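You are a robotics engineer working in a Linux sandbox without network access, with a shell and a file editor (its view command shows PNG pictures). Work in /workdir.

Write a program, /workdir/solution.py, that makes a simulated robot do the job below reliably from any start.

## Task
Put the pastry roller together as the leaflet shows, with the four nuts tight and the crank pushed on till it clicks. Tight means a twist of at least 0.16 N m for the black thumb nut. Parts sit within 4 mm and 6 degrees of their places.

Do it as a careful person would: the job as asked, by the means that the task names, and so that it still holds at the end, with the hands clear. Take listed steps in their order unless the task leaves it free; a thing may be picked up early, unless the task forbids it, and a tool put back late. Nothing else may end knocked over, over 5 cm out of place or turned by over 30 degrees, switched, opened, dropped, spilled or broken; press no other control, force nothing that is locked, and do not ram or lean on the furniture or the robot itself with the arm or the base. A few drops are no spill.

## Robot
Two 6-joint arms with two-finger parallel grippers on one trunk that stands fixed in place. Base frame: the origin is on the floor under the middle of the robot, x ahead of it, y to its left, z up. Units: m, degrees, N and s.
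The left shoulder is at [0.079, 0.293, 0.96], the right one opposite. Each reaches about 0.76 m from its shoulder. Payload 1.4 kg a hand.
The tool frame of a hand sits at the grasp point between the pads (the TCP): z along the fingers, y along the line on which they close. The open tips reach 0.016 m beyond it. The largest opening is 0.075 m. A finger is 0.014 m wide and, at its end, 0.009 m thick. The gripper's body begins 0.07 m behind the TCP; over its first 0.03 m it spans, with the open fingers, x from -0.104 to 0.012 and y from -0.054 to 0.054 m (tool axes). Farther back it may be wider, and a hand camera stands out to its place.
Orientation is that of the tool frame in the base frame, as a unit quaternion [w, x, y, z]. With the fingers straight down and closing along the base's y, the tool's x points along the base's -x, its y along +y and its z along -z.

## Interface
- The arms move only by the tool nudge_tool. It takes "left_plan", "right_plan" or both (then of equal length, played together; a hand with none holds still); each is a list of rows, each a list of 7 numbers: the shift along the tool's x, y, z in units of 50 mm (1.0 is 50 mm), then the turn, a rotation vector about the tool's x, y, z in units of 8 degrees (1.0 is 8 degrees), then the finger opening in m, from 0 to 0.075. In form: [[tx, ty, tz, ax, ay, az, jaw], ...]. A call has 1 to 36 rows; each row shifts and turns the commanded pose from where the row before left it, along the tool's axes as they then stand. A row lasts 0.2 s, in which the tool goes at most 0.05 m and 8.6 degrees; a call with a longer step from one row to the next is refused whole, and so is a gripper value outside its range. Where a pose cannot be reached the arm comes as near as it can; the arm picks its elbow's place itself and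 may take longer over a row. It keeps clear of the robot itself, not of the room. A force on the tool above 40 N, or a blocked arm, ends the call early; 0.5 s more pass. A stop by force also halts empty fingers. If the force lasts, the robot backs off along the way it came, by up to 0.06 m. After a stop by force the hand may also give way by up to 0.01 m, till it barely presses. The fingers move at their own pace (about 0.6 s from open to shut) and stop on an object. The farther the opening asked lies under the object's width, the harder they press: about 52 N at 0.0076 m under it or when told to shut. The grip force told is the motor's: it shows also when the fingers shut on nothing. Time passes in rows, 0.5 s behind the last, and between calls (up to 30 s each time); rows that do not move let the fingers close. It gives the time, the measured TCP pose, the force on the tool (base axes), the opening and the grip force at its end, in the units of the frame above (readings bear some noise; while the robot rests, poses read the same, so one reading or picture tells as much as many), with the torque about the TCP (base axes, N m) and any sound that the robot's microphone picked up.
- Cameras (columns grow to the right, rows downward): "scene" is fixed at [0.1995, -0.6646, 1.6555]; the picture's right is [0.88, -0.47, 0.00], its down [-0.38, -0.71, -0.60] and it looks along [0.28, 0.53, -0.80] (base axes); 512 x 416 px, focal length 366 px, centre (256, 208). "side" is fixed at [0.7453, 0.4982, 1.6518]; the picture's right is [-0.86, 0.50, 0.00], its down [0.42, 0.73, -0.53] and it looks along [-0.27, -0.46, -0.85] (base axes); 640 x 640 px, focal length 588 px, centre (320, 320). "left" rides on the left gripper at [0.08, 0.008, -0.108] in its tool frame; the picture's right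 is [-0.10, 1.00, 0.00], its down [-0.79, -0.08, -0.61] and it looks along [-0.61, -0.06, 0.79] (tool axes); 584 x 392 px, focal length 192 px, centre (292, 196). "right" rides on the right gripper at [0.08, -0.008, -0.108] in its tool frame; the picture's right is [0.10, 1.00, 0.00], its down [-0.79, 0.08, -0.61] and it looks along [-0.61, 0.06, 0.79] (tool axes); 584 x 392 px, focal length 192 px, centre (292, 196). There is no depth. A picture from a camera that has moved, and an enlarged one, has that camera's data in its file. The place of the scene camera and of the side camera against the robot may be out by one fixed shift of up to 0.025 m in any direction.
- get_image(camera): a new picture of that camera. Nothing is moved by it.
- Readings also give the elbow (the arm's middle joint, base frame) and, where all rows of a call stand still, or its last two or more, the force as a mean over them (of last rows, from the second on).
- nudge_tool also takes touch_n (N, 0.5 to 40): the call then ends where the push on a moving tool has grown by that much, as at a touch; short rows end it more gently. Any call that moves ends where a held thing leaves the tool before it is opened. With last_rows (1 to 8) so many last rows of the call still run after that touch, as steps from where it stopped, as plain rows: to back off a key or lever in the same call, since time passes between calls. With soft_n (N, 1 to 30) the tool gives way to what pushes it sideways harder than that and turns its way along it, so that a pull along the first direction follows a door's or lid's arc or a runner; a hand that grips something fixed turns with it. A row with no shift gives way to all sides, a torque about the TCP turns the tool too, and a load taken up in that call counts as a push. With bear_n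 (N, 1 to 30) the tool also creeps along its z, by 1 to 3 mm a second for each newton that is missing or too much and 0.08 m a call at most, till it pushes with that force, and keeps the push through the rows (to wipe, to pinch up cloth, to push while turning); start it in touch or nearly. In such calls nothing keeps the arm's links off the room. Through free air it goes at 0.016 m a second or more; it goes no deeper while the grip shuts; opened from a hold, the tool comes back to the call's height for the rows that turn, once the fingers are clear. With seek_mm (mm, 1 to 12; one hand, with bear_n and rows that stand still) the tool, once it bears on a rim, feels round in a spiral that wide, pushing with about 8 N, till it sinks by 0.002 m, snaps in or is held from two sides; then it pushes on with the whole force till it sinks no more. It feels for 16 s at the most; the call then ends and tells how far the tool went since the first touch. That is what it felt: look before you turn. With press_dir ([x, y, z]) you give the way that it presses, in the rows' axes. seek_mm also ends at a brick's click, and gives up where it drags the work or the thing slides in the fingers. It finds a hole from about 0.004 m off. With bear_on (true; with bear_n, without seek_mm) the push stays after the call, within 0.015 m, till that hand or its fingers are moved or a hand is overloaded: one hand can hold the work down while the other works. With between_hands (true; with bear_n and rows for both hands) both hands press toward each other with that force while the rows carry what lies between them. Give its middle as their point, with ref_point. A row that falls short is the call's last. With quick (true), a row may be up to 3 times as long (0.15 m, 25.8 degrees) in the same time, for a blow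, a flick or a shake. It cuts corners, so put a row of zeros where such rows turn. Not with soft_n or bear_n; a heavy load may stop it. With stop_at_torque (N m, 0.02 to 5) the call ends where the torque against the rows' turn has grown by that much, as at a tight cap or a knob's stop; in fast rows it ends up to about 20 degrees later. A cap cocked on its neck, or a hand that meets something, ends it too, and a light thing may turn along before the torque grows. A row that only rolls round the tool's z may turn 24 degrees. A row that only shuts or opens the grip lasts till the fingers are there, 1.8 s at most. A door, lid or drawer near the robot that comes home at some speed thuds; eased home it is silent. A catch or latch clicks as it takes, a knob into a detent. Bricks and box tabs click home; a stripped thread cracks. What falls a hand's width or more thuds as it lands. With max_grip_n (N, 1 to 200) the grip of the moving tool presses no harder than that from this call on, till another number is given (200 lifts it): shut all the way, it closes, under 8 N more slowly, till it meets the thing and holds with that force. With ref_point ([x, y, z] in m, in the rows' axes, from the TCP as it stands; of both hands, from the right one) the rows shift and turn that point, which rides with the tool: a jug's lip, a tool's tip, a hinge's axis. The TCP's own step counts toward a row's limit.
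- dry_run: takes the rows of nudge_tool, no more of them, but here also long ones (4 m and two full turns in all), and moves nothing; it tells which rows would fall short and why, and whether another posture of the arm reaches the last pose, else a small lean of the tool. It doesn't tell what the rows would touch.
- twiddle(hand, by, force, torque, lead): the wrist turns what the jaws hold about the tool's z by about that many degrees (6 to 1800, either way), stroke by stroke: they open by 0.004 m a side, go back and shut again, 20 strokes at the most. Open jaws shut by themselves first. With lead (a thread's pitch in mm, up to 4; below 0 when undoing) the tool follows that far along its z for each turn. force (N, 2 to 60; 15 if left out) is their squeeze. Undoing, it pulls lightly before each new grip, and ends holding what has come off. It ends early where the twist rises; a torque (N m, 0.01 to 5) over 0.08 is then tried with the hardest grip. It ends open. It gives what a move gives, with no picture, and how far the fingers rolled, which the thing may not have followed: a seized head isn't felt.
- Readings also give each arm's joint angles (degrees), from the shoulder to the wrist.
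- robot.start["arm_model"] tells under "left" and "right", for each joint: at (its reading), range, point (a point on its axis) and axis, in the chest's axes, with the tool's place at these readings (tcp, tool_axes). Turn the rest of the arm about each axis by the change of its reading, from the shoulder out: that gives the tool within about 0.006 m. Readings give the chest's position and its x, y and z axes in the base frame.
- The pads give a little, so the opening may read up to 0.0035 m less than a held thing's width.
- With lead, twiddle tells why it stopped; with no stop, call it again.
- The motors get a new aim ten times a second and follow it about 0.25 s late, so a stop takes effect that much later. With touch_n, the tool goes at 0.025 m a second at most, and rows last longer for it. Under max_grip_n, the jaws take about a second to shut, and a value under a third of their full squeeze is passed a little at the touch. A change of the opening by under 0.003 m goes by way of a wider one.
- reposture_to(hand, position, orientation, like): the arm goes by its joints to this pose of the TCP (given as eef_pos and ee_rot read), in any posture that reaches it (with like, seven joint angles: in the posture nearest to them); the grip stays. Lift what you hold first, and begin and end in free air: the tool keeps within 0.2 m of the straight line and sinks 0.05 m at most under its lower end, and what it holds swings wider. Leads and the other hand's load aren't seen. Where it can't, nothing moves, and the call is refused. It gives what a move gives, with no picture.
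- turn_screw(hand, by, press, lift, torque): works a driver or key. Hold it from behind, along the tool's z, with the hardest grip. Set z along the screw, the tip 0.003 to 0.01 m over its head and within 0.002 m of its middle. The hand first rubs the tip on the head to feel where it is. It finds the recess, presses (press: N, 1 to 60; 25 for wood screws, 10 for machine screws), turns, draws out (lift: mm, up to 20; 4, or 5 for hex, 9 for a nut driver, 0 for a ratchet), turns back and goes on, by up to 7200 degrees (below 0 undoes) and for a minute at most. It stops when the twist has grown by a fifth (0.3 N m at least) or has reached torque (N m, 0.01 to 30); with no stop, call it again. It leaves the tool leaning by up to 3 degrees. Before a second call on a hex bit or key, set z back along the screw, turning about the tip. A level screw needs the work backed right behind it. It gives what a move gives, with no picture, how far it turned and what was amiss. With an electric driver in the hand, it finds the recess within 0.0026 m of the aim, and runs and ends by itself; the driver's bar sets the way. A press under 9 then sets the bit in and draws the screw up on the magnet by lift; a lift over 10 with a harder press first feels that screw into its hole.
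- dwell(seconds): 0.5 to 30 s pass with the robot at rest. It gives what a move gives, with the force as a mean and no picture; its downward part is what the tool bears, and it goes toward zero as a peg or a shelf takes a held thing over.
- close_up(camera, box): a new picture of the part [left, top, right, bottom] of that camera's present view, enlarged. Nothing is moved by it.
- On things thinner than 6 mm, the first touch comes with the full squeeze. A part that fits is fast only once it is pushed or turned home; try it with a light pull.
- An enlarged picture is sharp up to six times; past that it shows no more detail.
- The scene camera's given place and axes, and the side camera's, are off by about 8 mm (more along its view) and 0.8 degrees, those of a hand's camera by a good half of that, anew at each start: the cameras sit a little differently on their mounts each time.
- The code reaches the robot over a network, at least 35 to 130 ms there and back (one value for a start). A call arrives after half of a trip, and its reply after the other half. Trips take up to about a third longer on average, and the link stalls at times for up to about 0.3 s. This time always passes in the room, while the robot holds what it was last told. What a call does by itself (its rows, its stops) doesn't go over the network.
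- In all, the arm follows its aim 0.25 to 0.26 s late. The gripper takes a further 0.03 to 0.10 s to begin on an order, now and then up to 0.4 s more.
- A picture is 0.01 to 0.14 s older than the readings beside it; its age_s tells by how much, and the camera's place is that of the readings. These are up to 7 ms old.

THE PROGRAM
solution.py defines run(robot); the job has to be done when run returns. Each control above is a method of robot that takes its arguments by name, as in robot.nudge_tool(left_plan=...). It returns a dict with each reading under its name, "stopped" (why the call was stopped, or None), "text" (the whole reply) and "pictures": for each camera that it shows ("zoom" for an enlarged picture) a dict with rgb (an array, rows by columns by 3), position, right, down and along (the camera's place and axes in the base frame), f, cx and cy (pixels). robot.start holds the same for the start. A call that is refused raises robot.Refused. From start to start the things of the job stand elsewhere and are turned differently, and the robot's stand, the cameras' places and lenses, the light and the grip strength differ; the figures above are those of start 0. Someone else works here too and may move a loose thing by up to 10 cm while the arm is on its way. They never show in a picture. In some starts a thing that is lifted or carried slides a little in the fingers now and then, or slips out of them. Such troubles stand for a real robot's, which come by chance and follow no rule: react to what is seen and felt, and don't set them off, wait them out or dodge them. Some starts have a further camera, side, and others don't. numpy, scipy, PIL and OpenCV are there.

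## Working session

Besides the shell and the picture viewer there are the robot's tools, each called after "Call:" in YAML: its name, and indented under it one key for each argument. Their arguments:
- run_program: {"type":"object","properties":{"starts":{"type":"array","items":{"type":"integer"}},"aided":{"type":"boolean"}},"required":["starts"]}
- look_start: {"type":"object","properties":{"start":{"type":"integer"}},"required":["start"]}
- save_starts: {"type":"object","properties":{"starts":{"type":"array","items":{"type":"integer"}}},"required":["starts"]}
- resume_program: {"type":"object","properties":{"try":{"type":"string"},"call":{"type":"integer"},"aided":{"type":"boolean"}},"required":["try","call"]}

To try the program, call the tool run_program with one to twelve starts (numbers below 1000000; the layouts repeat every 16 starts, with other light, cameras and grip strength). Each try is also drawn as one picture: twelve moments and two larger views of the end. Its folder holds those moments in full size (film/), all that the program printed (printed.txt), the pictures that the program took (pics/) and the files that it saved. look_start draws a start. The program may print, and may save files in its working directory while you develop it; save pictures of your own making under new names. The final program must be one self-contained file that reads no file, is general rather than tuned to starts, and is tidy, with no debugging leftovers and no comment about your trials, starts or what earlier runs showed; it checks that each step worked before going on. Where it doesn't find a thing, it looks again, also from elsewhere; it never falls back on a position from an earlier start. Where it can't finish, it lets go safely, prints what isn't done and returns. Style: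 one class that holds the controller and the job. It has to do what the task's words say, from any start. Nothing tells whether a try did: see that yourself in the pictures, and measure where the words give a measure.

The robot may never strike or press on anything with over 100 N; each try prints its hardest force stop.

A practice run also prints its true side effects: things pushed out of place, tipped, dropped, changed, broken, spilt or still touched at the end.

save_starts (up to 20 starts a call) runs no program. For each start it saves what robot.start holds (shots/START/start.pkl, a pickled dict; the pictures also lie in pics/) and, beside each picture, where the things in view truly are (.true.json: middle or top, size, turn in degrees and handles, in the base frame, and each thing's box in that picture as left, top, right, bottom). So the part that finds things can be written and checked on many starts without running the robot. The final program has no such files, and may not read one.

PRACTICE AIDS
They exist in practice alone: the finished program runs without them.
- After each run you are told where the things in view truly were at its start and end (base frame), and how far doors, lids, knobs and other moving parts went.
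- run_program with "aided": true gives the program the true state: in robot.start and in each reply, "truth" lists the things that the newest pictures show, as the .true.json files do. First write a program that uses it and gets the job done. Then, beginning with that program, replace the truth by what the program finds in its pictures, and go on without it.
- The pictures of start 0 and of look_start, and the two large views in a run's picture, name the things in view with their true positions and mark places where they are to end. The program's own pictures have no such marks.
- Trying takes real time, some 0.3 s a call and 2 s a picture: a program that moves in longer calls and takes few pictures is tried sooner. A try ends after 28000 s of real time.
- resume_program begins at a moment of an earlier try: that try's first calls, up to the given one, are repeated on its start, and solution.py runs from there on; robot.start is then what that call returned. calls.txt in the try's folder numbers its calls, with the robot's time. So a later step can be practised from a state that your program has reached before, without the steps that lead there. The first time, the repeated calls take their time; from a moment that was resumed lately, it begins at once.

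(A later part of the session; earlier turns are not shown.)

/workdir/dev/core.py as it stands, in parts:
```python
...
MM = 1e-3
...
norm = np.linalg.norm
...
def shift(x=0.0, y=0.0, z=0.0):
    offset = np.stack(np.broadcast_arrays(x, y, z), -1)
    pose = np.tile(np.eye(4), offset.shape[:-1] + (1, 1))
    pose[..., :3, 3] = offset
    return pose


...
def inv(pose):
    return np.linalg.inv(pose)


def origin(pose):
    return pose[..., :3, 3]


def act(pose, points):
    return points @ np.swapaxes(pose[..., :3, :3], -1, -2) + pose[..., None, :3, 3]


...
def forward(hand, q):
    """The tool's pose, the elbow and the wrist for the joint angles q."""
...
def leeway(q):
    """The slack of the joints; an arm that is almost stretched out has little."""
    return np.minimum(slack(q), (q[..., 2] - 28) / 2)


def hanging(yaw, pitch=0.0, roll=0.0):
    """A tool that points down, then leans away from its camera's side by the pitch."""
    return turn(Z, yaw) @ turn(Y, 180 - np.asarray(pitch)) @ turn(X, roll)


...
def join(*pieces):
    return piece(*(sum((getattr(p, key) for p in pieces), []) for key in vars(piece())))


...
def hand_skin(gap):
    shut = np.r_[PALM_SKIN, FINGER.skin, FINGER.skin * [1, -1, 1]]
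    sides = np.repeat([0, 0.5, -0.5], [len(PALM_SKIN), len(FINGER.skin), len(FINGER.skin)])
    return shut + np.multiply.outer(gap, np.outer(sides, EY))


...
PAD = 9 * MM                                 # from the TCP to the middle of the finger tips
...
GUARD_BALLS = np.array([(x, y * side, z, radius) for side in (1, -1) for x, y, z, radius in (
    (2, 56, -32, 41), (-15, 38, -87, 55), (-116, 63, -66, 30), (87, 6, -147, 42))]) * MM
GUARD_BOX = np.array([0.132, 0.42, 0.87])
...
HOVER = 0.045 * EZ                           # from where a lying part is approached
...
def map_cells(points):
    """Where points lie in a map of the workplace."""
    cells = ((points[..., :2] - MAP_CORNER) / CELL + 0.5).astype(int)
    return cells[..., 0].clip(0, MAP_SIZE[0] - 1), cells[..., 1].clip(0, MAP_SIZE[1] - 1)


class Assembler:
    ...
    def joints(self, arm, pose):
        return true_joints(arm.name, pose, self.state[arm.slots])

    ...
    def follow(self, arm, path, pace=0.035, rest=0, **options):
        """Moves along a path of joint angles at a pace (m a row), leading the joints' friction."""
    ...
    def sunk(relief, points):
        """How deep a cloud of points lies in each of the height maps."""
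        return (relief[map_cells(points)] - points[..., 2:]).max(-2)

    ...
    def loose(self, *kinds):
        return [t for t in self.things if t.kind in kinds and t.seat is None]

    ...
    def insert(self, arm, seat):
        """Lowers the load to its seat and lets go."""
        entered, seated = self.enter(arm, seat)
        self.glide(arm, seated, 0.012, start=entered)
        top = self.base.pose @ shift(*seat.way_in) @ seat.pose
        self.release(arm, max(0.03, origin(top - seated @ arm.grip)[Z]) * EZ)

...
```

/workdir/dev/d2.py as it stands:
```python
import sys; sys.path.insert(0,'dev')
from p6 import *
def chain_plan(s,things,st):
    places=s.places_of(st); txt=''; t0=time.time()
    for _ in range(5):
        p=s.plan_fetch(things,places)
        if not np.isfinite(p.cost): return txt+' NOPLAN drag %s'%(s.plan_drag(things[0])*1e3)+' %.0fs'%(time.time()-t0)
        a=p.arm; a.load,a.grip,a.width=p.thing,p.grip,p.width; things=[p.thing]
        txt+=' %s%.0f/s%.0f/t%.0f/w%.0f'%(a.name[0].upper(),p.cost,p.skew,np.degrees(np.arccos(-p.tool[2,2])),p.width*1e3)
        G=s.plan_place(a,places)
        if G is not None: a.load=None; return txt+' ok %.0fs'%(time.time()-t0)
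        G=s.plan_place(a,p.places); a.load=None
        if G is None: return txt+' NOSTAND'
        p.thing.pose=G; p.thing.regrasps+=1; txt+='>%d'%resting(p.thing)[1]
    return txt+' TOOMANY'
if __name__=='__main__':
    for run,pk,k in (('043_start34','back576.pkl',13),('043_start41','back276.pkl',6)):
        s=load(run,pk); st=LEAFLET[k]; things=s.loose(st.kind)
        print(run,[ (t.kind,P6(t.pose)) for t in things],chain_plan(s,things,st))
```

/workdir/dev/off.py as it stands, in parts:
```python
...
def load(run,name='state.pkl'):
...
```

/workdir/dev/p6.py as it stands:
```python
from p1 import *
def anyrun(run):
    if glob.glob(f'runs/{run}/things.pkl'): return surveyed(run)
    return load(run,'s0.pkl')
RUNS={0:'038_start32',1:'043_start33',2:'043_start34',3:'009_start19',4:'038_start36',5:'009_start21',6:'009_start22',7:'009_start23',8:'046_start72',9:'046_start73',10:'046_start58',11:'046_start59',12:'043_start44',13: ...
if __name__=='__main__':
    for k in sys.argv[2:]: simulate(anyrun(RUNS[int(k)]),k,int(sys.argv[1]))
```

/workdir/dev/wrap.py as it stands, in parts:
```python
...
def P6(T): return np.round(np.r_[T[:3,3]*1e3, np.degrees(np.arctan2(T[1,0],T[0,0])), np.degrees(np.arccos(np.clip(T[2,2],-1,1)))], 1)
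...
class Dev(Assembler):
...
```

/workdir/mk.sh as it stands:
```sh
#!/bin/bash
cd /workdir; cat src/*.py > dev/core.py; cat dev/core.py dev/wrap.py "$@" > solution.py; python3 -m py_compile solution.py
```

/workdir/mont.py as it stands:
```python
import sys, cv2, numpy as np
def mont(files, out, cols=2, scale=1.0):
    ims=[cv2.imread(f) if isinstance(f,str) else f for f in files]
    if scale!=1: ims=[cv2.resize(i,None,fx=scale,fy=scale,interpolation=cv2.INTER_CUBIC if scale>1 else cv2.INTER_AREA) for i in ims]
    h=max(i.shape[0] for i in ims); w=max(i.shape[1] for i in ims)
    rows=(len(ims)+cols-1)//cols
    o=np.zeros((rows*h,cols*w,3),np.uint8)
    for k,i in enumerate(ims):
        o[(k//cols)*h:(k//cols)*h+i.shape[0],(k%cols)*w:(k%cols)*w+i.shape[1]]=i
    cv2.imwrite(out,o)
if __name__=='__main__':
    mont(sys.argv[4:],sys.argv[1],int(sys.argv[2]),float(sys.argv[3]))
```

```bash
cd /workdir; export OMP_NUM_THREADS=1; cat > dev/d13.py <<'E'
import sys; sys.path.insert(0,'dev')
from d2 import *
s=load('047_start89','s13.pkl'); t=s.loose('nut')[0]; print(P6(t.pose),P6(s.base.pose))
relief=s.relief(-1)
for arm in s.arms[1:]:
  for h in (14,17):
    print('h',h)
    for pitch in (0,7.5,15,22.5,30,37.5):
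        row=[]
        for yaw in range(-90,91,15):
            tool=shift(*origin(t.pose))@shift(z=h*MM)@hanging(yaw,pitch)@shift(z=-PAD)
            q=s.joints(arm,np.array([tool,shift(*HOVER)@tool]))
            read,elbow,wrist=forward(arm.name,q[0])
            hand=act(tool,hand_skin(.04))
            sk=s.sunk(relief,hand)
            beyond=np.abs(act(read,GUARD_BALLS[:,:3]))-GUARD_BOX
            g=(norm(beyond.clip(0),axis=1)-GUARD_BALLS[:,3]).min()
            pts=hand[(relief[map_cells(hand)][:,1]-hand[:,2])>0]
            row.append('%3.0f/%3.0f/%3.0f%s'%(leeway(q).min(),g*1e3,max(-99,sk[1]*1e3),'' if not len(pts) else 'T' if pts[:,0].min()<.17 else 'M'))
        print('%4.1f'%pitch,' '.join('%12s'%r for r in row))
print([ (y,) for y in range(-90,91,15)])
E
python3 dev/d13.py; python3 -c "
import json;d=json.load(open('/workdir/shots/9/pics/000_scene.true.json')) if 0 else 0"; ls shots | head -30
```

```text
[ 195.3 -198.7  739.5    0.     0.1] [ 362.  -251.9  740.4   92.9    0. ]
h 14
 0.0   2/-34/ 93T   8/-33/ 96T  10/-29/ 90T  13/-22/ 73T  15/-13/ 51T  17/ -1/ 12T  19/ -0/ 12T  20/ -2/ 12T  20/-10/ 51T  20/-23/ 73T  20/-33/ 90T  19/-39/ 96T  17/-41/ 93T
 7.5  -7/-35/ 91T   9/-36/103T  10/-33/ 97T  11/-27/ 85T  12/-18/ 74T  12/-11/ 53T  13/-12/ 26T  13/-14/125T  13/-16/159T  13/-26/159T  13/-35/ 97T  13/-40/103T  12/-41/ 91T
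15.0 -14/-36/ 93T   1/-38/104T  11/-37/104T  10/-31/ 93T   9/-24/ 87T   8/-26/ 65T   7/-27/ 49T   6/-29/174T   6/-31/174T   6/-32/174T   6/-37/174T   7/-40/104T   8/-40/ 93T
22.5 -21/-37/ 95T  -7/-41/105T   8/-41/105T  10/-41/100T   7/-41/ 95T   4/-42/ 79T   1/-42/ 63T  -0/-42/191T  -1/-42/191T  -1/-42/191T  -0/-42/191T   2/-41/105T   4/-39/ 95T
30.0 -28/-38/ 97T -15/-41/107T  -1/-46/107T  11/-48/107T   6/-46/ 97T   1/-42/ 92T  -4/-42/ 78T  -7/-42/209T  -9/-42/209T  -8/-45/209T  -6/-44/209T  -3/-41/107T   2/-38/ 97T
37.5 -34/-39/100T -23/-45/109T -10/-53/109T   4/-55/109T   7/-55/105T  -1/-51/100T  -8/-43/ 95T -13/-48/228T -16/-53/228T -16/-53/228T -12/-50/228T  -6/-43/109T   1/-38/100T
h 17
 0.0   2/-34/ 90T   8/-33/ 93T  11/-29/ 87T  13/-22/ 70T  15/-13/ 48T  17/ -1/  9T  19/  3/  9T  20/  1/  9T  21/-10/ 48T  20/-23/ 70T  20/-33/ 87T  19/-39/ 93T  17/-41/ 90T
 7.5  -7/-35/ 88T   9/-36/100T  10/-33/ 94T  11/-27/ 82T  12/-18/ 71T  12/ -8/ 50T  13/ -9/ 23T  13/-11/122T  13/-14/156T  13/-26/156T  13/-35/ 94T  13/-40/100T  12/-41/ 88T
15.0 -14/-36/ 90T   1/-38/101T  11/-37/101T  10/-31/ 90T   9/-24/ 84T   8/-23/ 62T   7/-24/ 46T   6/-26/171T   6/-28/171T   6/-29/171T   7/-37/171T   7/-40/101T   8/-40/ 90T
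22.5 -21/-37/ 92T  -7/-41/102T   8/-40/102T  10/-39/ 97T   7/-38/ 92T   4/-39/ 76T   2/-41/ 60T  -0/-42/188T  -1/-42/188T  -1/-42/188T   0/-42/188T   2/-41/102T   5/-39/ 92T
30.0 -28/-38/ 94T -15/-41/104T  -1/-46/104T  11/-48/104T   6/-46/ 94T   1/-42/ 89T  -3/-42/ 75T  -7/-42/206T  -8/-42/206T  -8/-45/206T  -6/-44/206T  -3/-41/104T   2/-38/ 94T
37.5 -34/-39/ 97T -23/-45/106T -10/-53/106T   4/-55/106T   7/-55/102T  -0/-51/ 97T  -7/-43/ 92T -13/-48/225T -16/-53/225T -15/-53/225T -12/-50/225T  -6/-43/106T   1/-38/ 97T
[(-90,), (-75,), (-60,), (-45,), (-30,), (-15,), (0,), (15,), (30,), (45,), (60,), (75,), (90,)]
0
1
10
11
12
13
14
15
2
3
4
5
6
7
8
9
```

```bash
cd /workdir; export OMP_NUM_THREADS=1; sed -i 's/(0,7.5,15,22.5,30,37.5)/(0,-7.5,-15,-22.5,-30,-37.5)/; s/range(-90,91,15)/range(-60,61,15)/g' dev/d13.py; python3 dev/d13.py; python3 mont.py /tmp/m.jpg 2 1 runs/047_start89/o0631_sight.jpg runs/047_start89/o0633_sight.jpg runs/047_start89/o0746_sight.jpg runs/047_start89/o0748_sight.jpg
```

```text
[ 195.3 -198.7  739.5    0.     0.1] [ 362.  -251.9  740.4   92.9    0. ]
h 14
 0.0  10/-29/ 90T  13/-22/ 73T  15/-13/ 51T  17/ -1/ 12T  19/ -0/ 12T  20/ -2/ 12T  20/-10/ 51T  20/-23/ 73T  20/-33/ 90T
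-7.5  12/-26/ 83T  16/-18/ 55T  20/ -8/  4T  23/  5/ 91T  25/ 10/  4T  27/  8/ 50T  28/ -5/ 91T  28/-19/ 55T  27/-30/ 83T
-15.0  14/-23/ 72T  20/-14/ 50T   24/ -3/ -2  29/ 10/107M  32/ 19/106M  34/ 15/106M  35/ -1/107M  35/-16/ 50T  34/-28/ 72T
-22.5  17/-20/ 57T  24/-10/  2M  30/  2/ 80M  35/ 14/122M  38/ 28/122M  37/ 20/122M  36/  3/122M  36/-13/  2M  38/-26/ 57T
-30.0  21/-17/ 57T  29/ -6/  9M  35/  6/ 98M  36/ 19/138M  33/ 32/138M  31/ 25/138M  30/  7/138M  30/ -9/  7M  31/-24/ 57T
-37.5  26/-14/ 57T  34/ -3/ 47M  36/ 10/116M  31/ 24/154M  27/ 37/154M  24/ 29/154M  23/ 11/154M  23/ -7/ 14M  25/-22/ 57T
h 17
 0.0  11/-29/ 87T  13/-22/ 70T  15/-13/ 48T  17/ -1/  9T  19/  3/  9T  20/  1/  9T  21/-10/ 48T  20/-23/ 70T  20/-33/ 87T
-7.5  12/-26/ 80T  16/-18/ 52T  20/ -8/  1T  23/  5/ 88T  25/ 13/  1T  27/ 10/ 47T  28/ -5/ 88T  28/-19/ 52T  27/-30/ 80T
-15.0  14/-23/ 69T  20/-14/ 47T   25/ -3/ -5  29/ 10/104M  32/ 22/103M  34/ 15/103M  35/ -1/104M  35/-16/ 47T  34/-28/ 69T
-22.5  17/-20/ 54T   24/-10/ -1  30/  2/ 77M  35/ 14/119M  38/ 28/119M  37/ 20/119M  36/  3/119M   36/-13/ -1  37/-26/ 54T
-30.0  21/-17/ 54T  29/ -6/  6M  35/  6/ 95M  36/ 19/135M  32/ 32/135M  30/ 25/135M  29/  7/135M  29/ -9/  4M  31/-24/ 54T
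-37.5  26/-14/ 54T  34/ -3/ 44M  35/ 10/113M  30/ 24/151M  26/ 37/151M  24/ 29/151M  23/ 11/151M  23/ -7/ 11M  24/-22/ 54T
[(-60,), (-45,), (-30,), (-15,), (0,), (15,), (30,), (45,), (60,)]
```

Call:
look_start:
  start: 9

```text
t: 0.0
left_eef_pos: [0.2725, 0.0296, 0.9651]
left_ee_rot: [0.005, 0.002, 1.0, 0.0]
left_contact_force: [-0.6, 0.0, 0.4]
left_torque: [-0.02, -0.02, -0.01]
left_finger_gap: 0.0751
left_grasp_force: 0.1
left_joint angles: [46.7, 22.0, 0.0, 81.5, 76.2, 90.3, 46.5]
left_elbow: [0.1435, 0.2126, 1.2047]
right_eef_pos: [0.2832, -0.2766, 0.964]
right_ee_rot: [0.002, 0.002, 1.0, -0.003]
right_contact_force: [-1.5, -0.1, 0.7]
right_torque: [0.02, -0.05, 0.0]
right_finger_gap: 0.0749
right_grasp_force: 0.0
right_joint angles: [5.2, -0.9, 0.0, 109.1, 71.6, 90.4, 5.4]
right_elbow: [0.077, -0.2999, 1.2251]
chest position: [0.0001, 0.0001, 0.9601]
chest axes: [[1.0, -0.0002, 0.0], [0.0002, 1.0, 0.0], [0.0, 0.0, 1.0]]
pictures: runs/048_start9/pics/000_scene.png, runs/048_start9/pics/000_right.png, runs/048_start9/pics/000_left.png, runs/048_start9/pics/000_side.png
```

View /workdir/runs/048_start9/pics/000_side.png

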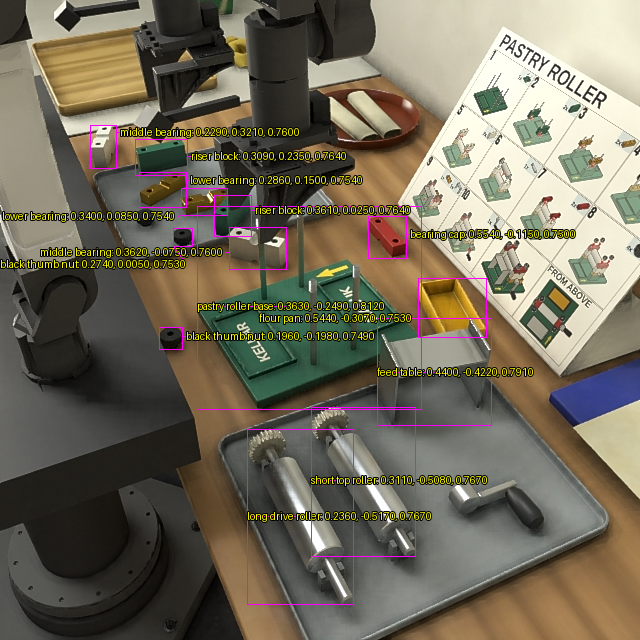

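View /tmp/m.jpg

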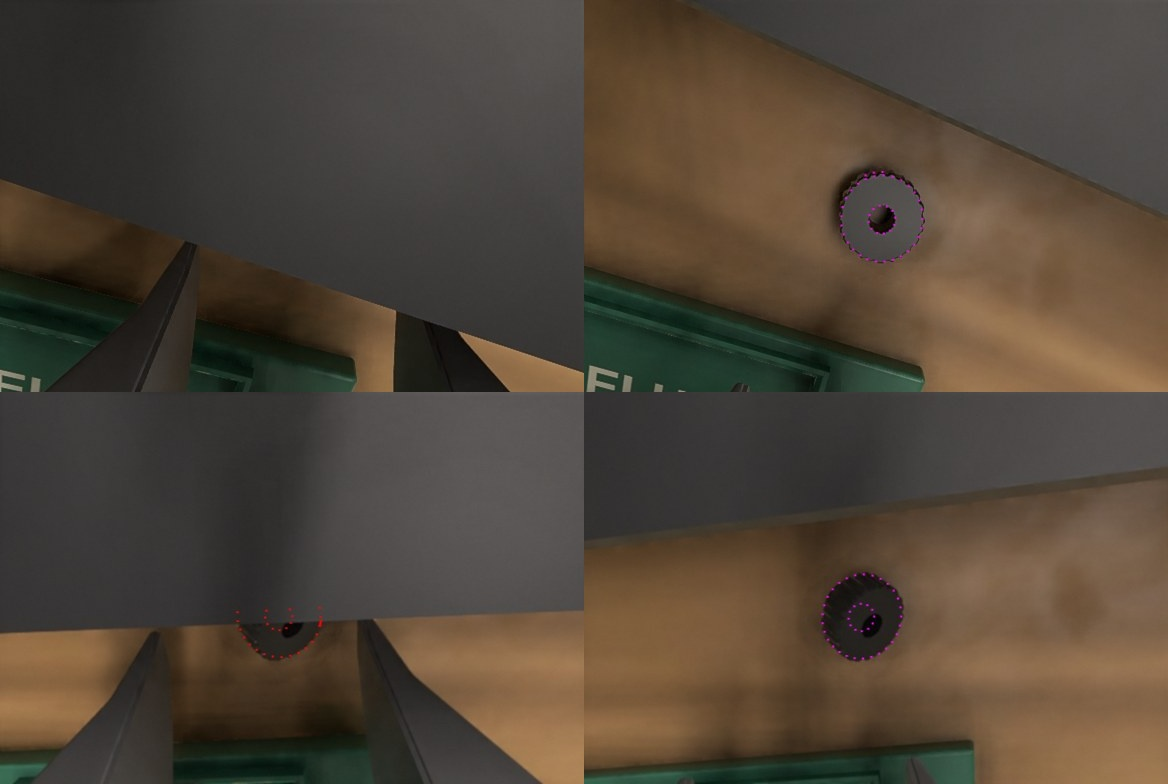

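```bash
cd /workdir; export OMP_NUM_THREADS=1; cat > dev/d14.py <<'E'
import sys; sys.path.insert(0,'dev')
from off import *
J=np.loadtxt('runs/%s/joints.txt'%sys.argv[1])
for r in J[(J[:,0]>=int(sys.argv[2]))&(J[:,0]<=int(sys.argv[3]))]:
    aim,q,way=r[17:23],r[23:29],r[29:35]
    print(int(r[0]),'R' if r[1] else 'L',int(r[2]),int(r[4]),'q',np.round(q,1),'q-aim',np.round(q-aim,2),'way',way.astype(int))
E
python3 dev/d14.py 047_start89 634 641; python3 dev/d14.py 047_start89 669 672; grep -n "^63[5-9]\|^671" runs/047_start89/calls.txt | cut -c1-250
```

```text
634 R 1 8 q [ 29.4   8.9 140.1  38.1  -5.1  18. ] q-aim [-0.4  -0.45 -0.37  0.33 -0.01 -0.7 ] way [ 1  1  1 -1 -1  1]
635 R 1 1 q [ 29.7  10.4 142.1  34.2  -5.1  18.2] q-aim [-0.07 -0.44 -0.27  0.23  0.09 -0.52] way [ 1  1  1 -1 -1  1]
636 R 1 3 q [ 29.6  15.6 144.   25.   -5.1  18.3] q-aim [ 0.13 -2.22 -0.26 -0.03  0.09 -0.55] way [-1  1  1 -1 -1  1]
637 R 1 1 q [ 30.1  16.8 143.7  24.1  -5.   18.5] q-aim [ 0.68 -2.78 -0.56 -1.51  0.19 -0.38] way [-1  1  1  1 -1  1]
638 R 1 1 q [ 30.1  17.2 143.3  24.5  -5.1  18.4] q-aim [ 1.22 -2.94 -1.25 -2.27  0.13 -0.06] way [-1  1  1  1 -1 -1]
640 R 0 1 q [ 30.3  17.  143.3  24.3  -5.1  18.3] q-aim [0. 0. 0. 0. 0. 0.] way [0 0 0 0 0 0]
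641 R 1 5 q [ 29.5   7.7 141.3  38.   -5.1  18.2] q-aim [ 0.06  0.38  0.7  -0.43  0.   -0.1 ] way [-1 -1 -1  1  0  0]
669 R 1 7 q [ 25.6   6.6 142.6  37.6  -5.5  29.4] q-aim [ 0.07 -0.33 -0.47  0.34  0.15  0.04] way [ 1  1  1 -1 -1  1]
670 R 1 1 q [ 24.4   7.5 145.5  32.7  -6.   28.1] q-aim [ 0.   -0.35 -0.41  0.51  0.48  0.03] way [-1  1  1 -1 -1 -1]
671 R 1 3 q [ 24.7  11.5 147.8  24.5  -6.1  28.5] q-aim [-0.03 -3.79 -0.21  2.02  0.7  -0.04] way [ 1  1  1 -1 -1  1]
672 R 1 3 q [ 24.6   7.5 144.6  35.1  -6.4  28.4] q-aim [ 0.18 -0.15  0.66 -0.25  0.61  0.29] way [-1 -1 -1  1 -1 -1]
635:635 1381.5 s nudge_tool
636:636 1382.7 s nudge_tool
637:637 1383.6 s nudge_tool
638:638 1384.3 s nudge_tool
639:639 1385.1 s nudge_tool
671:671 1483.4 s nudge_tool
```

```bash
cd /workdir; ls runs/047_start89/film/ | head -20; python3 dev/d14.py 047_start90 936 940; python3 dev/d14.py 047_start90 956 959;  python3 dev/d14.py 047_start90 975 978; python3 dev/d14.py 047_start90 994 997; python3 dev/d14.py 047_start90 1329 1333
```

```text
00_0s.png
01_56s.png
02_121s.png
03_206s.png
04_284s.png
05_449s.png
06_623s.png
07_904s.png
08_1067s.png
09_1326s.png
10_1554s.png
11_1847s.png
936 R 1 25 q [ 29.8  55.8  30.5  73.7 -27.7 -68.9] q-aim [ 0.05 -0.98 -1.9  -0.45  0.14 -0.07] way [-1  1 -1  1 -1 -1]
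939 R 1 19 q [21.8 30.1 55.4 78.1 -4.5 21.8] q-aim [ 0.24  1.6  -0.66  0.69 -0.01 -0.19] way [-1 -1  1  1  1  1]
956 R 1 27 q [ 32.2  56.4  30.5  73.7 -19.1 -57.3] q-aim [-0.12 -1.32  0.92 -1.64  0.05  0.37] way [-1  1 -1 -1 -1 -1]
959 R 1 17 q [21.3 27.9 55.7 78.  -4.7 20.5] q-aim [ 0.22  1.15 -0.22  0.06 -0.12 -0.4 ] way [-1 -1  1  1  1  1]
975 R 1 13 q [ 32.4  54.2  33.2  72.  -19.  -57.8] q-aim [ 0.01 -2.63  1.61 -2.77 -0.44 -0.39] way [-1  1 -1  1  1  1]
978 R 1 17 q [20.9 28.9 55.6 78.2 -4.7 20.8] q-aim [-0.03  0.78  0.41 -0.59 -0.24 -0.5 ] way [-1 -1  1  1  1  1]
994 R 1 10 q [ 29.9  54.1  35.4  73.5 -27.6 -71.9] q-aim [ 0.01 -2.89  2.64 -2.74  0.27 -0.08] way [-1  1 -1  1 -1 -1]
997 R 1 19 q [21.1 29.7 53.2 78.8 -5.2 21.1] q-aim [ 0.12  1.3  -0.93  0.03 -0.32 -0.28] way [-1 -1  1  1  1  1]
1329 R 1 8 q [14.  45.6 44.2 79.5  1.3 14.2] q-aim [-0.07 -1.4   3.54 -3.94 -0.05  0.12] way [-1  1 -1  1 -1 -1]
1331 R 1 4 q [21.  22.  77.1 57.4  6.9 20.9] q-aim [-0.39  0.23 -1.4   1.74 -0.44 -0.14] way [ 1 -1  1 -1  1  1]
1333 R 1 3 q [21.  28.3 56.5 75.3 -4.7 21.1] q-aim [-0.38 -0.43  0.46 -0.12  0.25 -0.34] way [ 1  1 -1  1 -1  1]
```

```bash
cd /workdir; dev/L 047_start90 925 1000 | head -60; echo ...; dev/L 047_start90 1315 1345
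```

```text
[925 1856] sight nut pic 925 merit 0.66 score 0.68 share 1.00 moved [-1.3 -1.7 0.8 -0.5 -0.3 0. ] 
[929 1871] sight nut pic 929 merit 0.70 score 0.73 share 1.00 moved [-0.8 -3.8 0.8 0.6 -0.2 0. ] 
[929 1871] PICK nut right cost 9.1 skew 0 gap 48 tool [346.8 79.7 769.7 -179.7 150.2] grip [2.2 -3.9 24.8]
[930 1873] settle 1 [2.3 -10.6 -9. -0.6 3. 0.2] -> [2.1 -1.2 3. 0.3 0.6 0. ]
[932 1875] settle 1 [0.4 1. -3. -0.3 -0.2 -0.2] -> [-0.2 -0.6 1.2 0. -0. -0.2]
[932 1875] settle 0 [-0.2 -0.6 1.2 0. -0. -0.2] -> [-0.2 -0.6 1.2 0. -0. -0.2]
[933 1877] shut 26.5
[935 1878] inspect nut pic 935 merit 0.83 score 0.84 share 1.00 gap 26.5 moved [-0.9 -0.2 1.3 -0.3 0.2 0.2] 
[937 1884] inspect nut pic 937 merit 0.85 score 0.86 share 1.00 gap 26.2 moved [-0.2 0. 0.3 -0.1 0.4 0. ] 
[938 1884] base right pic 938 score 0.20 share 0.26 innov [-1.1 -1.7 -0.1 -0.2 -0.1 -0.1] -> [510.36 -82.24 743.19 -105.4 ] FAILED
[938 1884] base right pic 938 score 0.20 share 0.26 innov [-1.2 -1.8 -0.6 -0.2 -0. -0.1] -> [510.36 -82.24 743.19 -105.4 ] FAILED
[938 1884] SETBACK the base is not where it was
[941 1890] base right pic 941 score 0.65 share 0.76 innov [1.6 -0.1 -0.1 -0.2 0.1 0.8] -> [506.44 -88.57 743.2 -105.37] 
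[943 1900] release nut [17. -169. -1.8 -59.5 0.2]
[946 1903] sight nut pic 946 merit 0.66 score 0.68 share 1.00 moved [1.7 0.3 0.8 -0.2 -0.2 0. ] 
[946 1903] STEP 13 nut
[949 1907] sight nut pic 949 merit 0.63 score 0.66 share 1.00 moved [-0.3 1.6 1. 0.2 -0.2 0. ] 
[949 1907] PICK nut right cost 8.7 skew 0 gap 48 tool [336.4 -60.4 770.3 150.1 157.7] grip [2.4 -2.4 25.3]
[950 1909] settle 1 [-3.7 -0.6 -12.1 0.1 -0.1 0.1] -> [0.9 -0.1 -1. -0.4 0.1 -0. ]
[952 1911] settle 1 [0.9 -3. 1.7 0.3 0.1 -0.4] -> [0.3 0.7 0.6 0.1 0.1 -0. ]
[952 1911] settle 0 [0.3 0.7 0.6 0.1 0.1 -0. ] -> [0.3 0.7 0.6 0.1 0.1 -0. ]
[953 1912] shut 26.3
[955 1914] inspect nut pic 955 merit 0.71 score 0.76 share 1.00 gap 26.3 moved [1.6 -0.1 1.8 -0.2 0.2 0.1] 
[957 1921] inspect nut pic 957 merit 0.77 score 0.78 share 1.00 gap 26.3 moved [-0.1 -0. 0.4 0.1 0.1 -0.1] 
[958 1921] base right pic 958 score 0.12 share 0.33 innov [-1.2 0.9 0.8 0.1 -0.1 0.2] -> [506.44 -88.57 743.2 -105.37] FAILED
[958 1921] base right pic 958 score 0.14 share 0.30 innov [-1.8 5.6 0.1 0.2 -0. -0. ] -> [506.44 -88.57 743.2 -105.37] FAILED
[958 1921] SETBACK the base is not where it was
[961 1926] base right pic 961 score 0.67 share 0.77 innov [1.9 4.2 -0.3 -0.2 0.2 0.5] -> [506.64 -88.56 743.18 -105.68] 
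[963 1935] release nut [18.5 -169.9 -0.3 -59.5 0.2]
[966 1937] sight nut pic 966 merit 0.69 score 0.69 share 1.00 moved [2.7 0.3 0.6 0.1 0.1 -0. ] 
[966 1937] STEP 13 nut
[969 1946] sight nut pic 969 merit 0.62 score 0.76 share 1.00 moved [-1.3 5.4 -1. 0.1 -0.1 0. ] 
[969 1946] PICK nut right cost 9.2 skew 0 gap 48 tool [341.8 -68.7 768.1 -60. 157.8] grip [-0.9 3.3 25.3]
[970 1948] settle 1 [-9.8 2. -8. -0.5 -0.1 0.2] -> [0. -0.5 0. 0.1 0.1 -0. ]
[971 1950] settle 0 [-0.2 0.8 -0.4 -0. 0. -0. ] -> [-0.2 0.8 -0.4 -0. 0. -0. ]
[971 1950] settle 0 [-0.2 0.8 -0.4 -0. 0. -0. ] -> [-0.2 0.8 -0.4 -0. 0. -0. ]
[972 1951] shut 26.4
[974 1952] inspect nut pic 974 merit 0.73 score 0.88 share 1.00 gap 26.4 moved [-0.4 -0.1 2. -0. -0.3 0. ] 
[976 1956] inspect nut pic 976 merit 0.80 score 0.80 share 1.00 gap 26.4 moved [0.1 -0.1 -0.2 -0. 0.6 0. ] 
[977 1956] base right pic 977 score 0.09 share 0.32 innov [-2.8 3.7 0.8 0.1 0.1 -0.2] -> [506.64 -88.56 743.18 -105.68] FAILED
[977 1956] base right pic 977 score 0.10 share 0.31 innov [-2.7 4. 0.6 0.1 0.1 -0.3] -> [506.64 -88.56 743.18 -105.68] FAILED
[977 1956] SETBACK the base is not where it was
[980 1962] base right pic 980 score 0.67 share 0.77 innov [1.9 3.6 -0.7 -0.2 0.1 0.5] -> [506.54 -88.14 743.15 -105.64] 
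[982 1972] release nut [-46.7 -171. 0.9 150.6 0.1]
[985 1975] sight nut pic 985 merit 0.66 score 0.69 share 1.00 moved [1.4 0.9 0.7 -0.4 0.4 -0. ] 
[985 1975] STEP 13 nut
[988 1983] sight nut pic 988 merit 0.68 score 0.77 share 1.00 moved [-2.3 -5.6 -1.5 0.2 0.5 -0. ] 
[988 1983] PICK nut right cost 9.1 skew 0 gap 48 tool [357.8 -8.1 767.3 -90.3 150.8] grip [-3.2 -3.2 24.8]
[989 1985] settle 1 [-11.9 2.8 -7.9 -0. 0.2 0. ] -> [1.2 0.7 -1.1 -0.1 0.4 0.5]
[990 1986] settle 0 [-0.3 -0.2 1.4 0. -0.3 -0.2] -> [-0.3 -0.2 1.4 0. -0.3 -0.2]
[990 1986] settle 0 [-0.3 -0.2 1.4 0. -0.3 -0.2] -> [-0.3 -0.2 1.4 0. -0.3 -0.2]
[991 1987] shut 26.5
[993 1989] inspect nut pic 993 merit 0.80 score 0.81 share 1.00 gap 26.5 moved [-0.8 -0.1 0.8 -0.3 -0.7 0.1] 
[995 1992] inspect nut pic 995 merit 0.82 score 0.87 share 1.00 gap 26.5 moved [-0.1 -0. 0.2 -0. 0.2 0. ] 
[996 1992] base right pic 996 score 0.19 share 0.28 innov [-5.9 -3. 1.5 -0.5 0.2 0.1] -> [506.54 -88.14 743.15 -105.64] FAILED
[996 1992] base right pic 996 score 0.19 share 0.28 innov [-5.5 -2.8 1.9 -0.5 0.1 0.2] -> [506.54 -88.14 743.15 -105.64] FAILED
[996 1992] SETBACK the base is not where it was
[999 1997] base right pic 999 score 0.68 share 0.76 innov [1.9 3.3 -0.8 -0.2 0.1 0.6] -> [506.23 -87.7 743.12 -105.56] 
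...
[1315 2579] ENTER True aim [90. -0. 75. -0. 52.5] at [98.1 1.9 73.7 -0.3 52.7] F [2.23 -0.94 -0.8 ]
[1316 2581] ENTER True aim [90. -1.2 75.8 -0. 52.5] at [92.3 -1.6 74.2 0.2 52.3] F [1.18 -1.64 -0.61]
[1317 2582] ENTER True aim [86. -1.2 75.8 -0. 52.5] at [87.4 -0.9 74.3 0.2 52.3] F [1.33 -2.95 -1.31]
[1318 2584] glide True off [-1.9 -5.5 -1.2 0.8 0.5 -0.3] F [-1.7, -1.2, -0.8]
[1319 2585] glide True off [-3.4 -10.6 -0.3 1.9 0.3 -0.1] F [-2.4, -2.4, 0.1]
[1320 2586] glide True off [-5.2 -16.4 -0.3 2.5 0.6 -0.4] F [-4.7, -3.0, 0.6]
[1321 2587] glide True off [-7. -21.2 0.7 3.6 0.7 -0.5] F [-5.1, -5.1, 1.9]
[1322 2589] glide True off [-9. -27.2 1.3 4.7 1.1 -0.7] F [-5.9, -5.6, 1.7]
[1323 2590] glide True off [-11.4 -32.1 1.8 6. 1.1 -0.8] F [-6.7, -7.4, 1.9]
[1324 2591] glide True off [-13.2 -38.3 2.3 7.1 1.3 -0.9] F [-7.1, -9.1, 3.8]
[1325 2592] glide True off [-15.2 -43.3 3. 8.3 1.4 -1.3] F [-7.0, -9.2, 3.1]
[1325 2592] PUSH False 48 mm F [10.71 -4.34 3.1 ]
[1326 2595] release crank [89.7 1.7 75. -0.1 52.5]
[1330 2600] base right pic 1330 score 0.57 share 0.61 innov [3.3 -4.3 -1.4 -0.5 -0.1 -0.2] -> [507.85 -84.82 742.63 -105.3 ] 
[1332 2605] base right pic 1332 score 0.19 share 0.57 innov [1.3 -0.7 -3.4 -0.1 -0.4 0.3] -> [507.85 -84.82 742.63 -105.3 ] FAILED
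[1332 2605] base right pic 1332 score 0.22 share 0.56 innov [3.6 -2.6 -1.8 -0. 0.1 -0.3] -> [507.85 -84.82 742.63 -105.3 ] FAILED
[1332 2605] SETBACK the base is not where it was
[1335 2607] base right pic 1335 score 0.69 share 0.60 innov [-5.5 -1.3 -1.1 -0.3 0.1 5.6] -> [505.54 -84.44 742.61 -105.19] 
[1335 2607] STEP 16 crank
[1337 2611] base right pic 1337 score 0.59 share 0.62 innov [2.8 -0.9 -1.6 -0.4 -0.1 -0.3] -> [505.45 -86.11 742.78 -105.43] 
[1339 2616] base right pic 1339 score 0.56 share 0.54 innov [1.4 -4.8 -4.5 -0.6 -0.2 0.2] -> [504.25 -86.99 742.9 -105.48] 
[1341 2623] base right pic 1341 score 0.62 share 0.48 innov [-0.1 4.6 -1.1 0. -0. -0.3] -> [505.59 -87.4 742.14 -105.56] 
[1341 2623] SETBACK the crank is not on the base
```

```bash
cd /workdir; python3 mont.py /tmp/m.jpg 2 1 runs/047_start90/o0938_base.jpg runs/047_start90/o0958_base.jpg runs/047_start90/o0996_base.jpg runs/047_start90/o1332_base.jpg; grep "^\[[0-9]* [0-9]*\] base\|^\[[0-9]* [0-9]*\] mount" runs/047_start90/log.txt | head -24 | cut -c1-170
```

```text
[5 6] mount right True [ 1.3 -0.4 -3.8 -0.2 -0.2 -0. ] score 0.82 [1.1  1.02 0.88]
[9 12] base right pic 9 score 0.69 share 0.95 innov [-5.  -6.3 10.6  2.9  4.2  0.5] -> [ 493.83  -78.4   732.42 -105.2 ] 
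[11 16] base right pic 11 score 0.69 share 0.87 innov [ 0.   3.4  5.5  0.4  0.2 -0.1] -> [ 490.56  -86.75  737.52 -106.3 ] 
[13 20] base right pic 13 score 0.67 share 0.99 innov [-0.2 -2.2 -2.2 -0.8 -0.7  0.5] -> [ 490.3   -84.54  738.59 -104.83] 
[15 24] base right pic 15 score 0.73 share 0.97 innov [ 0.  -4.1 -2.8 -0.2 -0.1 -0.1] -> [ 492.79  -82.86  734.1  -104.94] 
[17 27] base right pic 17 score 0.65 share 0.97 innov [-3.9  0.4  0.8  0.1  0.3  0.4] -> [ 491.54  -80.35  735.13 -104.55] 
[22 36] mount left True [ 7.3 11.9 -3.9 -0.2 -0.  -0. ] score 0.94 [1.01 1.01 0.97]
[25 38] base left pic 25 score 0.73 share 1.00 innov [-14.9   1.1 -11.3  -3.7  -0.    1. ] -> [ 503.85  -84.18  737.27 -105.15] 
[27 45] base left pic 27 score 0.68 share 0.94 innov [ 2.7  3.7  7.6 -0.5 -0.2  0.3] -> [ 509.56  -86.03  735.56 -105.66] 
[29 49] base left pic 29 score 0.71 share 0.94 innov [ 5.7 -0.5  1.5  0.  -0.1 -0.2] -> [ 509.75  -86.32  737.15 -105.46] 
[31 54] base left pic 31 score 0.60 share 0.77 innov [ 0.9  2.2  1.4 -0.2  0.1  0.4] -> [ 508.96  -85.91  736.61 -105.26] 
[33 57] base left pic 33 score 0.58 share 0.80 innov [-1.6 -1.4  0.3 -0.2  0.1  0.2] -> [ 508.76  -85.95  737.18 -105.3 ] 
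[33 57] base right pic 9 score 0.61 share 0.95 innov [ 0.4 -1.   0.8 -0.1 -0.1 -0.1] -> [ 508.22  -85.77  738.11 -105.44] 
[33 57] base right pic 11 score 0.65 share 0.87 innov [-0.2  1.7  1.1  0.2  0.1 -0.1] -> [ 507.55  -87.18  738.21 -105.83] 
[33 57] base right pic 13 score 0.64 share 0.99 innov [-0.8  0.5 -0.5 -0.2 -0.1  0.1] -> [ 508.57  -86.62  736.83 -105.48] 
[33 57] base right pic 15 score 0.71 share 0.97 innov [ 0.7 -2.2 -2.6 -0.2 -0.1 -0.1] -> [ 509.74  -84.98  733.01 -105.48] 
[33 57] base right pic 17 score 0.63 share 0.97 innov [-3.5  0.5  0.1  0.1  0.3  0.3] -> [ 509.12  -84.7   734.58 -105.31] 
[33 57] base left pic 25 score 0.67 share 1.00 innov [ 2.4  0.4  3.   0.3 -0.2 -0.3] -> [ 508.55  -84.54  734.73 -105.3 ] 
[33 57] base left pic 27 score 0.64 share 0.94 innov [-1.6  0.7  0.4 -0.5  0.1  0.3] -> [ 510.26  -84.86  734.37 -105.57] 
[33 57] base left pic 29 score 0.67 share 0.94 innov [ 3.7 -1.1 -0.1  0.1  0.  -0.1] -> [ 510.68  -86.27  734.88 -105.55] 
[33 57] base left pic 31 score 0.60 share 0.78 innov [ 0.2  1.6  0.3 -0.4  0.2  0.3] -> [ 510.    -86.35  733.93 -105.41] 
[33 57] base left pic 33 score 0.61 share 0.81 innov [-1.3 -0.8  0.1  0.3  0.1  0.1] -> [ 508.98  -85.36  735.4  -105.13] 
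[94 190] base right pic 94 score 0.65 share 0.66 innov [ 4.1  2.1  0.   0.4 -0.  -0.4] -> [ 508.44  -86.52  738.4  -105.12] 
[100 194] base right pic 100 score 0.66 share 0.64 innov [ 0.6 -0.8  0.3  0.2 -0.2  0.1] -> [ 508.26  -86.37  738.62 -105.1 ] 
```

View /tmp/m.jpg

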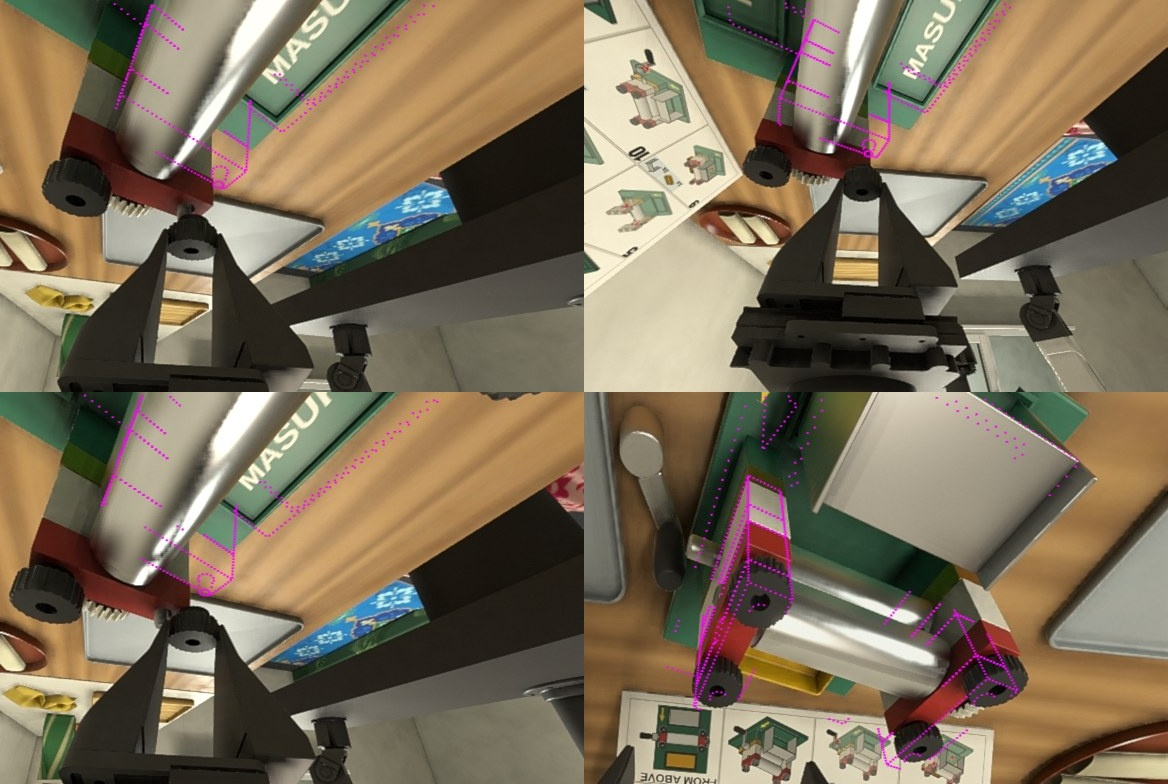

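```bash
cd /workdir; export OMP_NUM_THREADS=1; cat > dev/d15.py <<'E'
import sys; sys.path.insert(0,'dev')
from off import *
import json,os
for run in sys.argv[1:]:
    pk=sorted(glob.glob(f'runs/{run}/*.pkl'),key=os.path.getmtime)[-1]
    d=pickle.load(open(pk,'rb')); shots=d['shots']
    fs=sorted([f for f in glob.glob(f'runs/{run}/pics/*.json') if '/000_' not in f and 'true' not in f],key=lambda f:int(f.split('/')[-1].split('_')[0]))
    fs=fs[-len(open(f'runs/{run}/shots.txt').readlines()):]
    m={}; out=[]
    for sh,f in zip(shots,fs):
        j=json.load(open(f)); c=shift(*j['position']); c[:3,:3]=np.c_[j['right'],j['down'],j['along']]
        T=forward(sh['arm'],sh['q'])[0]
        if sh['arm'] not in m: m[sh['arm']]=inv(T)@c
        dd=origin(c-T@m[sh['arm']])*1e3; out.append((sh['n'],norm(dd),dd,sh['q']))
    e=np.array([o[1] for o in out]); print(run,len(e),'median %.1f p90 %.1f'%(np.median(e),np.percentile(e,90)),'n>2:',(e>2).sum(),'n>4:',(e>4).sum())
    for o in sorted(out,key=lambda o:-o[1])[:8 if len(sys.argv)>2 else 30]: print('   ',o[0],'%.1f'%o[1],o[2],np.round(o[3]))
print(j)
E
python3 dev/d15.py 047_start90; python3 dev/d15.py 047_start83 047_start91 047_start92
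```

```text
047_start90 588 median 0.7 p90 1.5 n>2: 27 n>4: 5
    958 11.7 [ -5.25  -1.65 -10.33] [ 32.  56.  30.  74. -19. -57.]
    996 9.2 [-3.75 -1.68 -8.18] [ 30.  54.  35.  74. -28. -72.]
    977 8.0 [-1.56 -0.46 -7.85] [ 32.  54.  33.  72. -19. -58.]
    938 6.5 [2.4 1.6 5.8] [ 30.  56.  30.  74. -28. -69.]
    937 5.7 [1.  1.1 5.5] [ 30.  56.  30.  74. -28. -69.]
    770 3.9 [-3.87  0.5  -0.27] [ 26.  58.  31.  65. -25. -37.]
    1882 3.9 [ 1.76 -0.48 -3.39] [-13.  46.  30.  76.  -4. -12.]
    1369 3.7 [ 0.15 -0.3  -3.71] [-13.  44.  33.  76.  -4. -12.]
    1821 3.7 [ 1.    0.27 -3.56] [-13.  46.  32.  76.  -4. -12.]
    995 3.6 [-1.35 -0.08 -3.38] [ 30.  54.  35.  74. -28. -72.]
    1332 3.6 [2.06 0.87 2.83] [21. 22. 77. 57.  7. 21.]
    738 3.6 [-0.85  2.57 -2.33] [-25.  61.  32.  57.  34.  38.]
    1409 3.2 [2.15 0.28 2.33] [ 4. 29. 84. 19. -8.  4.]
    1535 2.8 [0.83 0.06 2.69] [-14.  19.  76.  79.  -2. -16.]
    957 2.7 [-0.95 -0.25 -2.53] [ 32.  56.  30.  74. -19. -57.]
    1506 2.6 [ 2.44  0.07 -1.  ] [-13.  45.  32.  77.  -4. -11.]
    1643 2.5 [ 1.17 -0.87  1.98] [-13.  46.  30.  76.  -4. -12.]
    1847 2.4 [1.2  0.25 2.11] [-2. 39. 45. 71. -1. -1.]
    1972 2.3 [0.76 0.2  2.19] [-2. 40. 44. 72. -1. -1.]
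    1473 2.3 [1.54 0.9  1.49] [ 3. 28. 84. 19. -8.  3.]
    1257 2.3 [1.13 0.38 1.94] [ 12.  57.  52.  46. -34. -57.]
    1044 2.2 [0.64 0.83 1.92] [40. 54. 32. 77. 29. 72.]
    330 2.1 [-1.17  1.18 -1.3 ] [ 15.  34. 106.  20.  45.  63.]
    1576 2.1 [ 0.49 -0.57 -1.93] [-12.  45.  33.  76.  -4. -11.]
    624 2.1 [-1.42  0.24 -1.48] [-52.  61.  35.  53. -28. -36.]
    1718 2.1 [0.66 0.22 1.94] [-14.  19.  76.  80.  -2. -16.]
    623 2.0 [-1.42  0.34 -1.38] [-52.  61.  35.  53. -28. -36.]
    318 2.0 [-0.48  1.68 -0.96] [12. 50. 72. 68. 38. 99.]
    1750 2.0 [-1.28 -0.28 -1.47] [ 2. 46. 33. 83. -9. -0.]
    637 1.9 [-0.01  1.73 -0.86] [-40.  59.  33.  53.  32.  35.]
{'position': [0.426, -0.1386, 1.001], 'right': [0.6453, 0.7626, 0.0455], 'down': [0.4054, -0.3922, 0.8258], 'along': [0.6476, -0.5144, -0.5622], 'f': 363.5, 'cx': 276.8, 'cy': 371.0, 'age_s': 0.053}
047_start83 185 median 0.6 p90 1.0 n>2: 0 n>4: 0
    616 1.9 [ 1.58  0.91 -0.4 ] [-56.  48.  42.  86.  16.  90.]
    432 1.8 [ 1.01  1.15 -1.02] [-57.  56.  34.  56.  36.  42.]
    528 1.8 [ 1.15  1.41 -0.06] [-48.  54.  32.  80.  21.  63.]
    313 1.8 [ 1.    1.26 -0.75] [-20.  49.  74.  55.  24.  89.]
    594 1.6 [ 0.77  1.35 -0.22] [-26.   1. 142.  33.  15.  77.]
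    674 1.5 [ 0.33  1.29 -0.77] [-56.  51.  40.  77.   4.  13.]
    589 1.5 [ 0.81  1.09 -0.57] [-26.   1. 143.  32.  15.  77.]
    424 1.5 [-0.72  0.78 -1.01] [-72.  58.  38.  53. -34. -49.]
047_start91 364 median 0.7 p90 1.2 n>2: 1 n>4: 0
    232 2.1 [-0.97  0.55 -1.82] [-10.  60.  56.  34. -20. -31.]
    448 2.0 [ 1.8   0.82 -0.13] [-42.  44.  54.  84.  10.  88.]
    708 2.0 [ 0.9   1.33 -1.14] [-20.  61.  52.  26.  36.  30.]
    720 2.0 [ 0.92  1.45 -0.95] [-22.   4. 130.  12.  47.  45.]
    713 1.9 [ 1.34  0.71 -1.09] [-22.   8. 134.   5.  46.  45.]
    714 1.9 [ 1.34  0.71 -1.09] [-22.   8. 134.   5.  46.  45.]
    194 1.9 [-1.    0.02 -1.57] [ 45.  46.  69.  44. -14. -52.]
    284 1.8 [ 0.44  1.4  -1.06] [-11.  61.  56.  34.  25.  34.]
047_start92 208 median 0.6 p90 1.2 n>2: 1 n>4: 0
    602 2.1 [ 0.42 -1.68  1.27] [-65.  51.  39.  84.  15. 101.]
    590 1.8 [-0.13  1.22 -1.26] [ -65.   52.   42.   85.  -13. -100.]
    520 1.6 [ 0.89 -1.33 -0.29] [-53.  31.  73.  71.   2.  83.]
    271 1.6 [ 1.49 -0.56  0.32] [66. 66. 37. 80.  8. 82.]
    382 1.6 [ 1.43  0.59 -0.41] [-46.  35.  71.  70.   1. -36.]
    383 1.6 [ 1.43  0.59 -0.41] [-46.  35.  71.  70.   1. -36.]
    589 1.5 [-0.03  1.12 -1.06] [ -65.   52.   42.   85.  -13. -100.]
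    218 1.5 [1.51 0.02 0.15] [ 33.  23. 115.  39.   0.  53.]
{'position': [0.2633, 0.0512, 1.0595], 'right': [0.107, 0.9939, -0.0283], 'down': [0.7174, -0.0574, 0.6943], 'along': [0.6883, -0.0946, -0.7191], 'f': 462.2, 'cx': 627.2, 'cy': 471.7, 'age_s': 0.108}
```

```bash
cd /workdir; cp -r src src_bak4; cat > dev/r20.py <<'E'
def run(robot):
    a=Dev(robot); arm=a.arms[1]
    r=robot.get_image(camera='right'); print(list(r.keys()))
    for q in ([20,20,80,70,0,0],[32,50,30.5,74,-19,-57],[20,20,80,70,0,0],[32,47,36,74,-19,-57],[20,20,80,70,0,0],[32,42,45,74,-19,-57],[20,20,80,70,0,0],[32,36,55,74,-19,-57],[21,22,77,57,7,21]):
        a.follow(arm,np.linspace(arm.q,q,30),.038,rest=1)
        if q[0]==20: continue
        T0=forward('right',arm.aim)[0]; out=[]
        for k in range(24):
            out.append((a.reply['t'],origin(forward('right',arm.q)[0]-T0)[2]*1e3))
            a.read(robot.dry_run(right_plan=[[0,0,0,0,0,0,.075]]) if 0 else robot.dwell(seconds=.5))
        print(q,'%.2f'%(out[2][0]-out[1][0]),np.round([o[1] for o in out],1))
E
./mk.sh dev/r20.py
```

```text
(no output)
```

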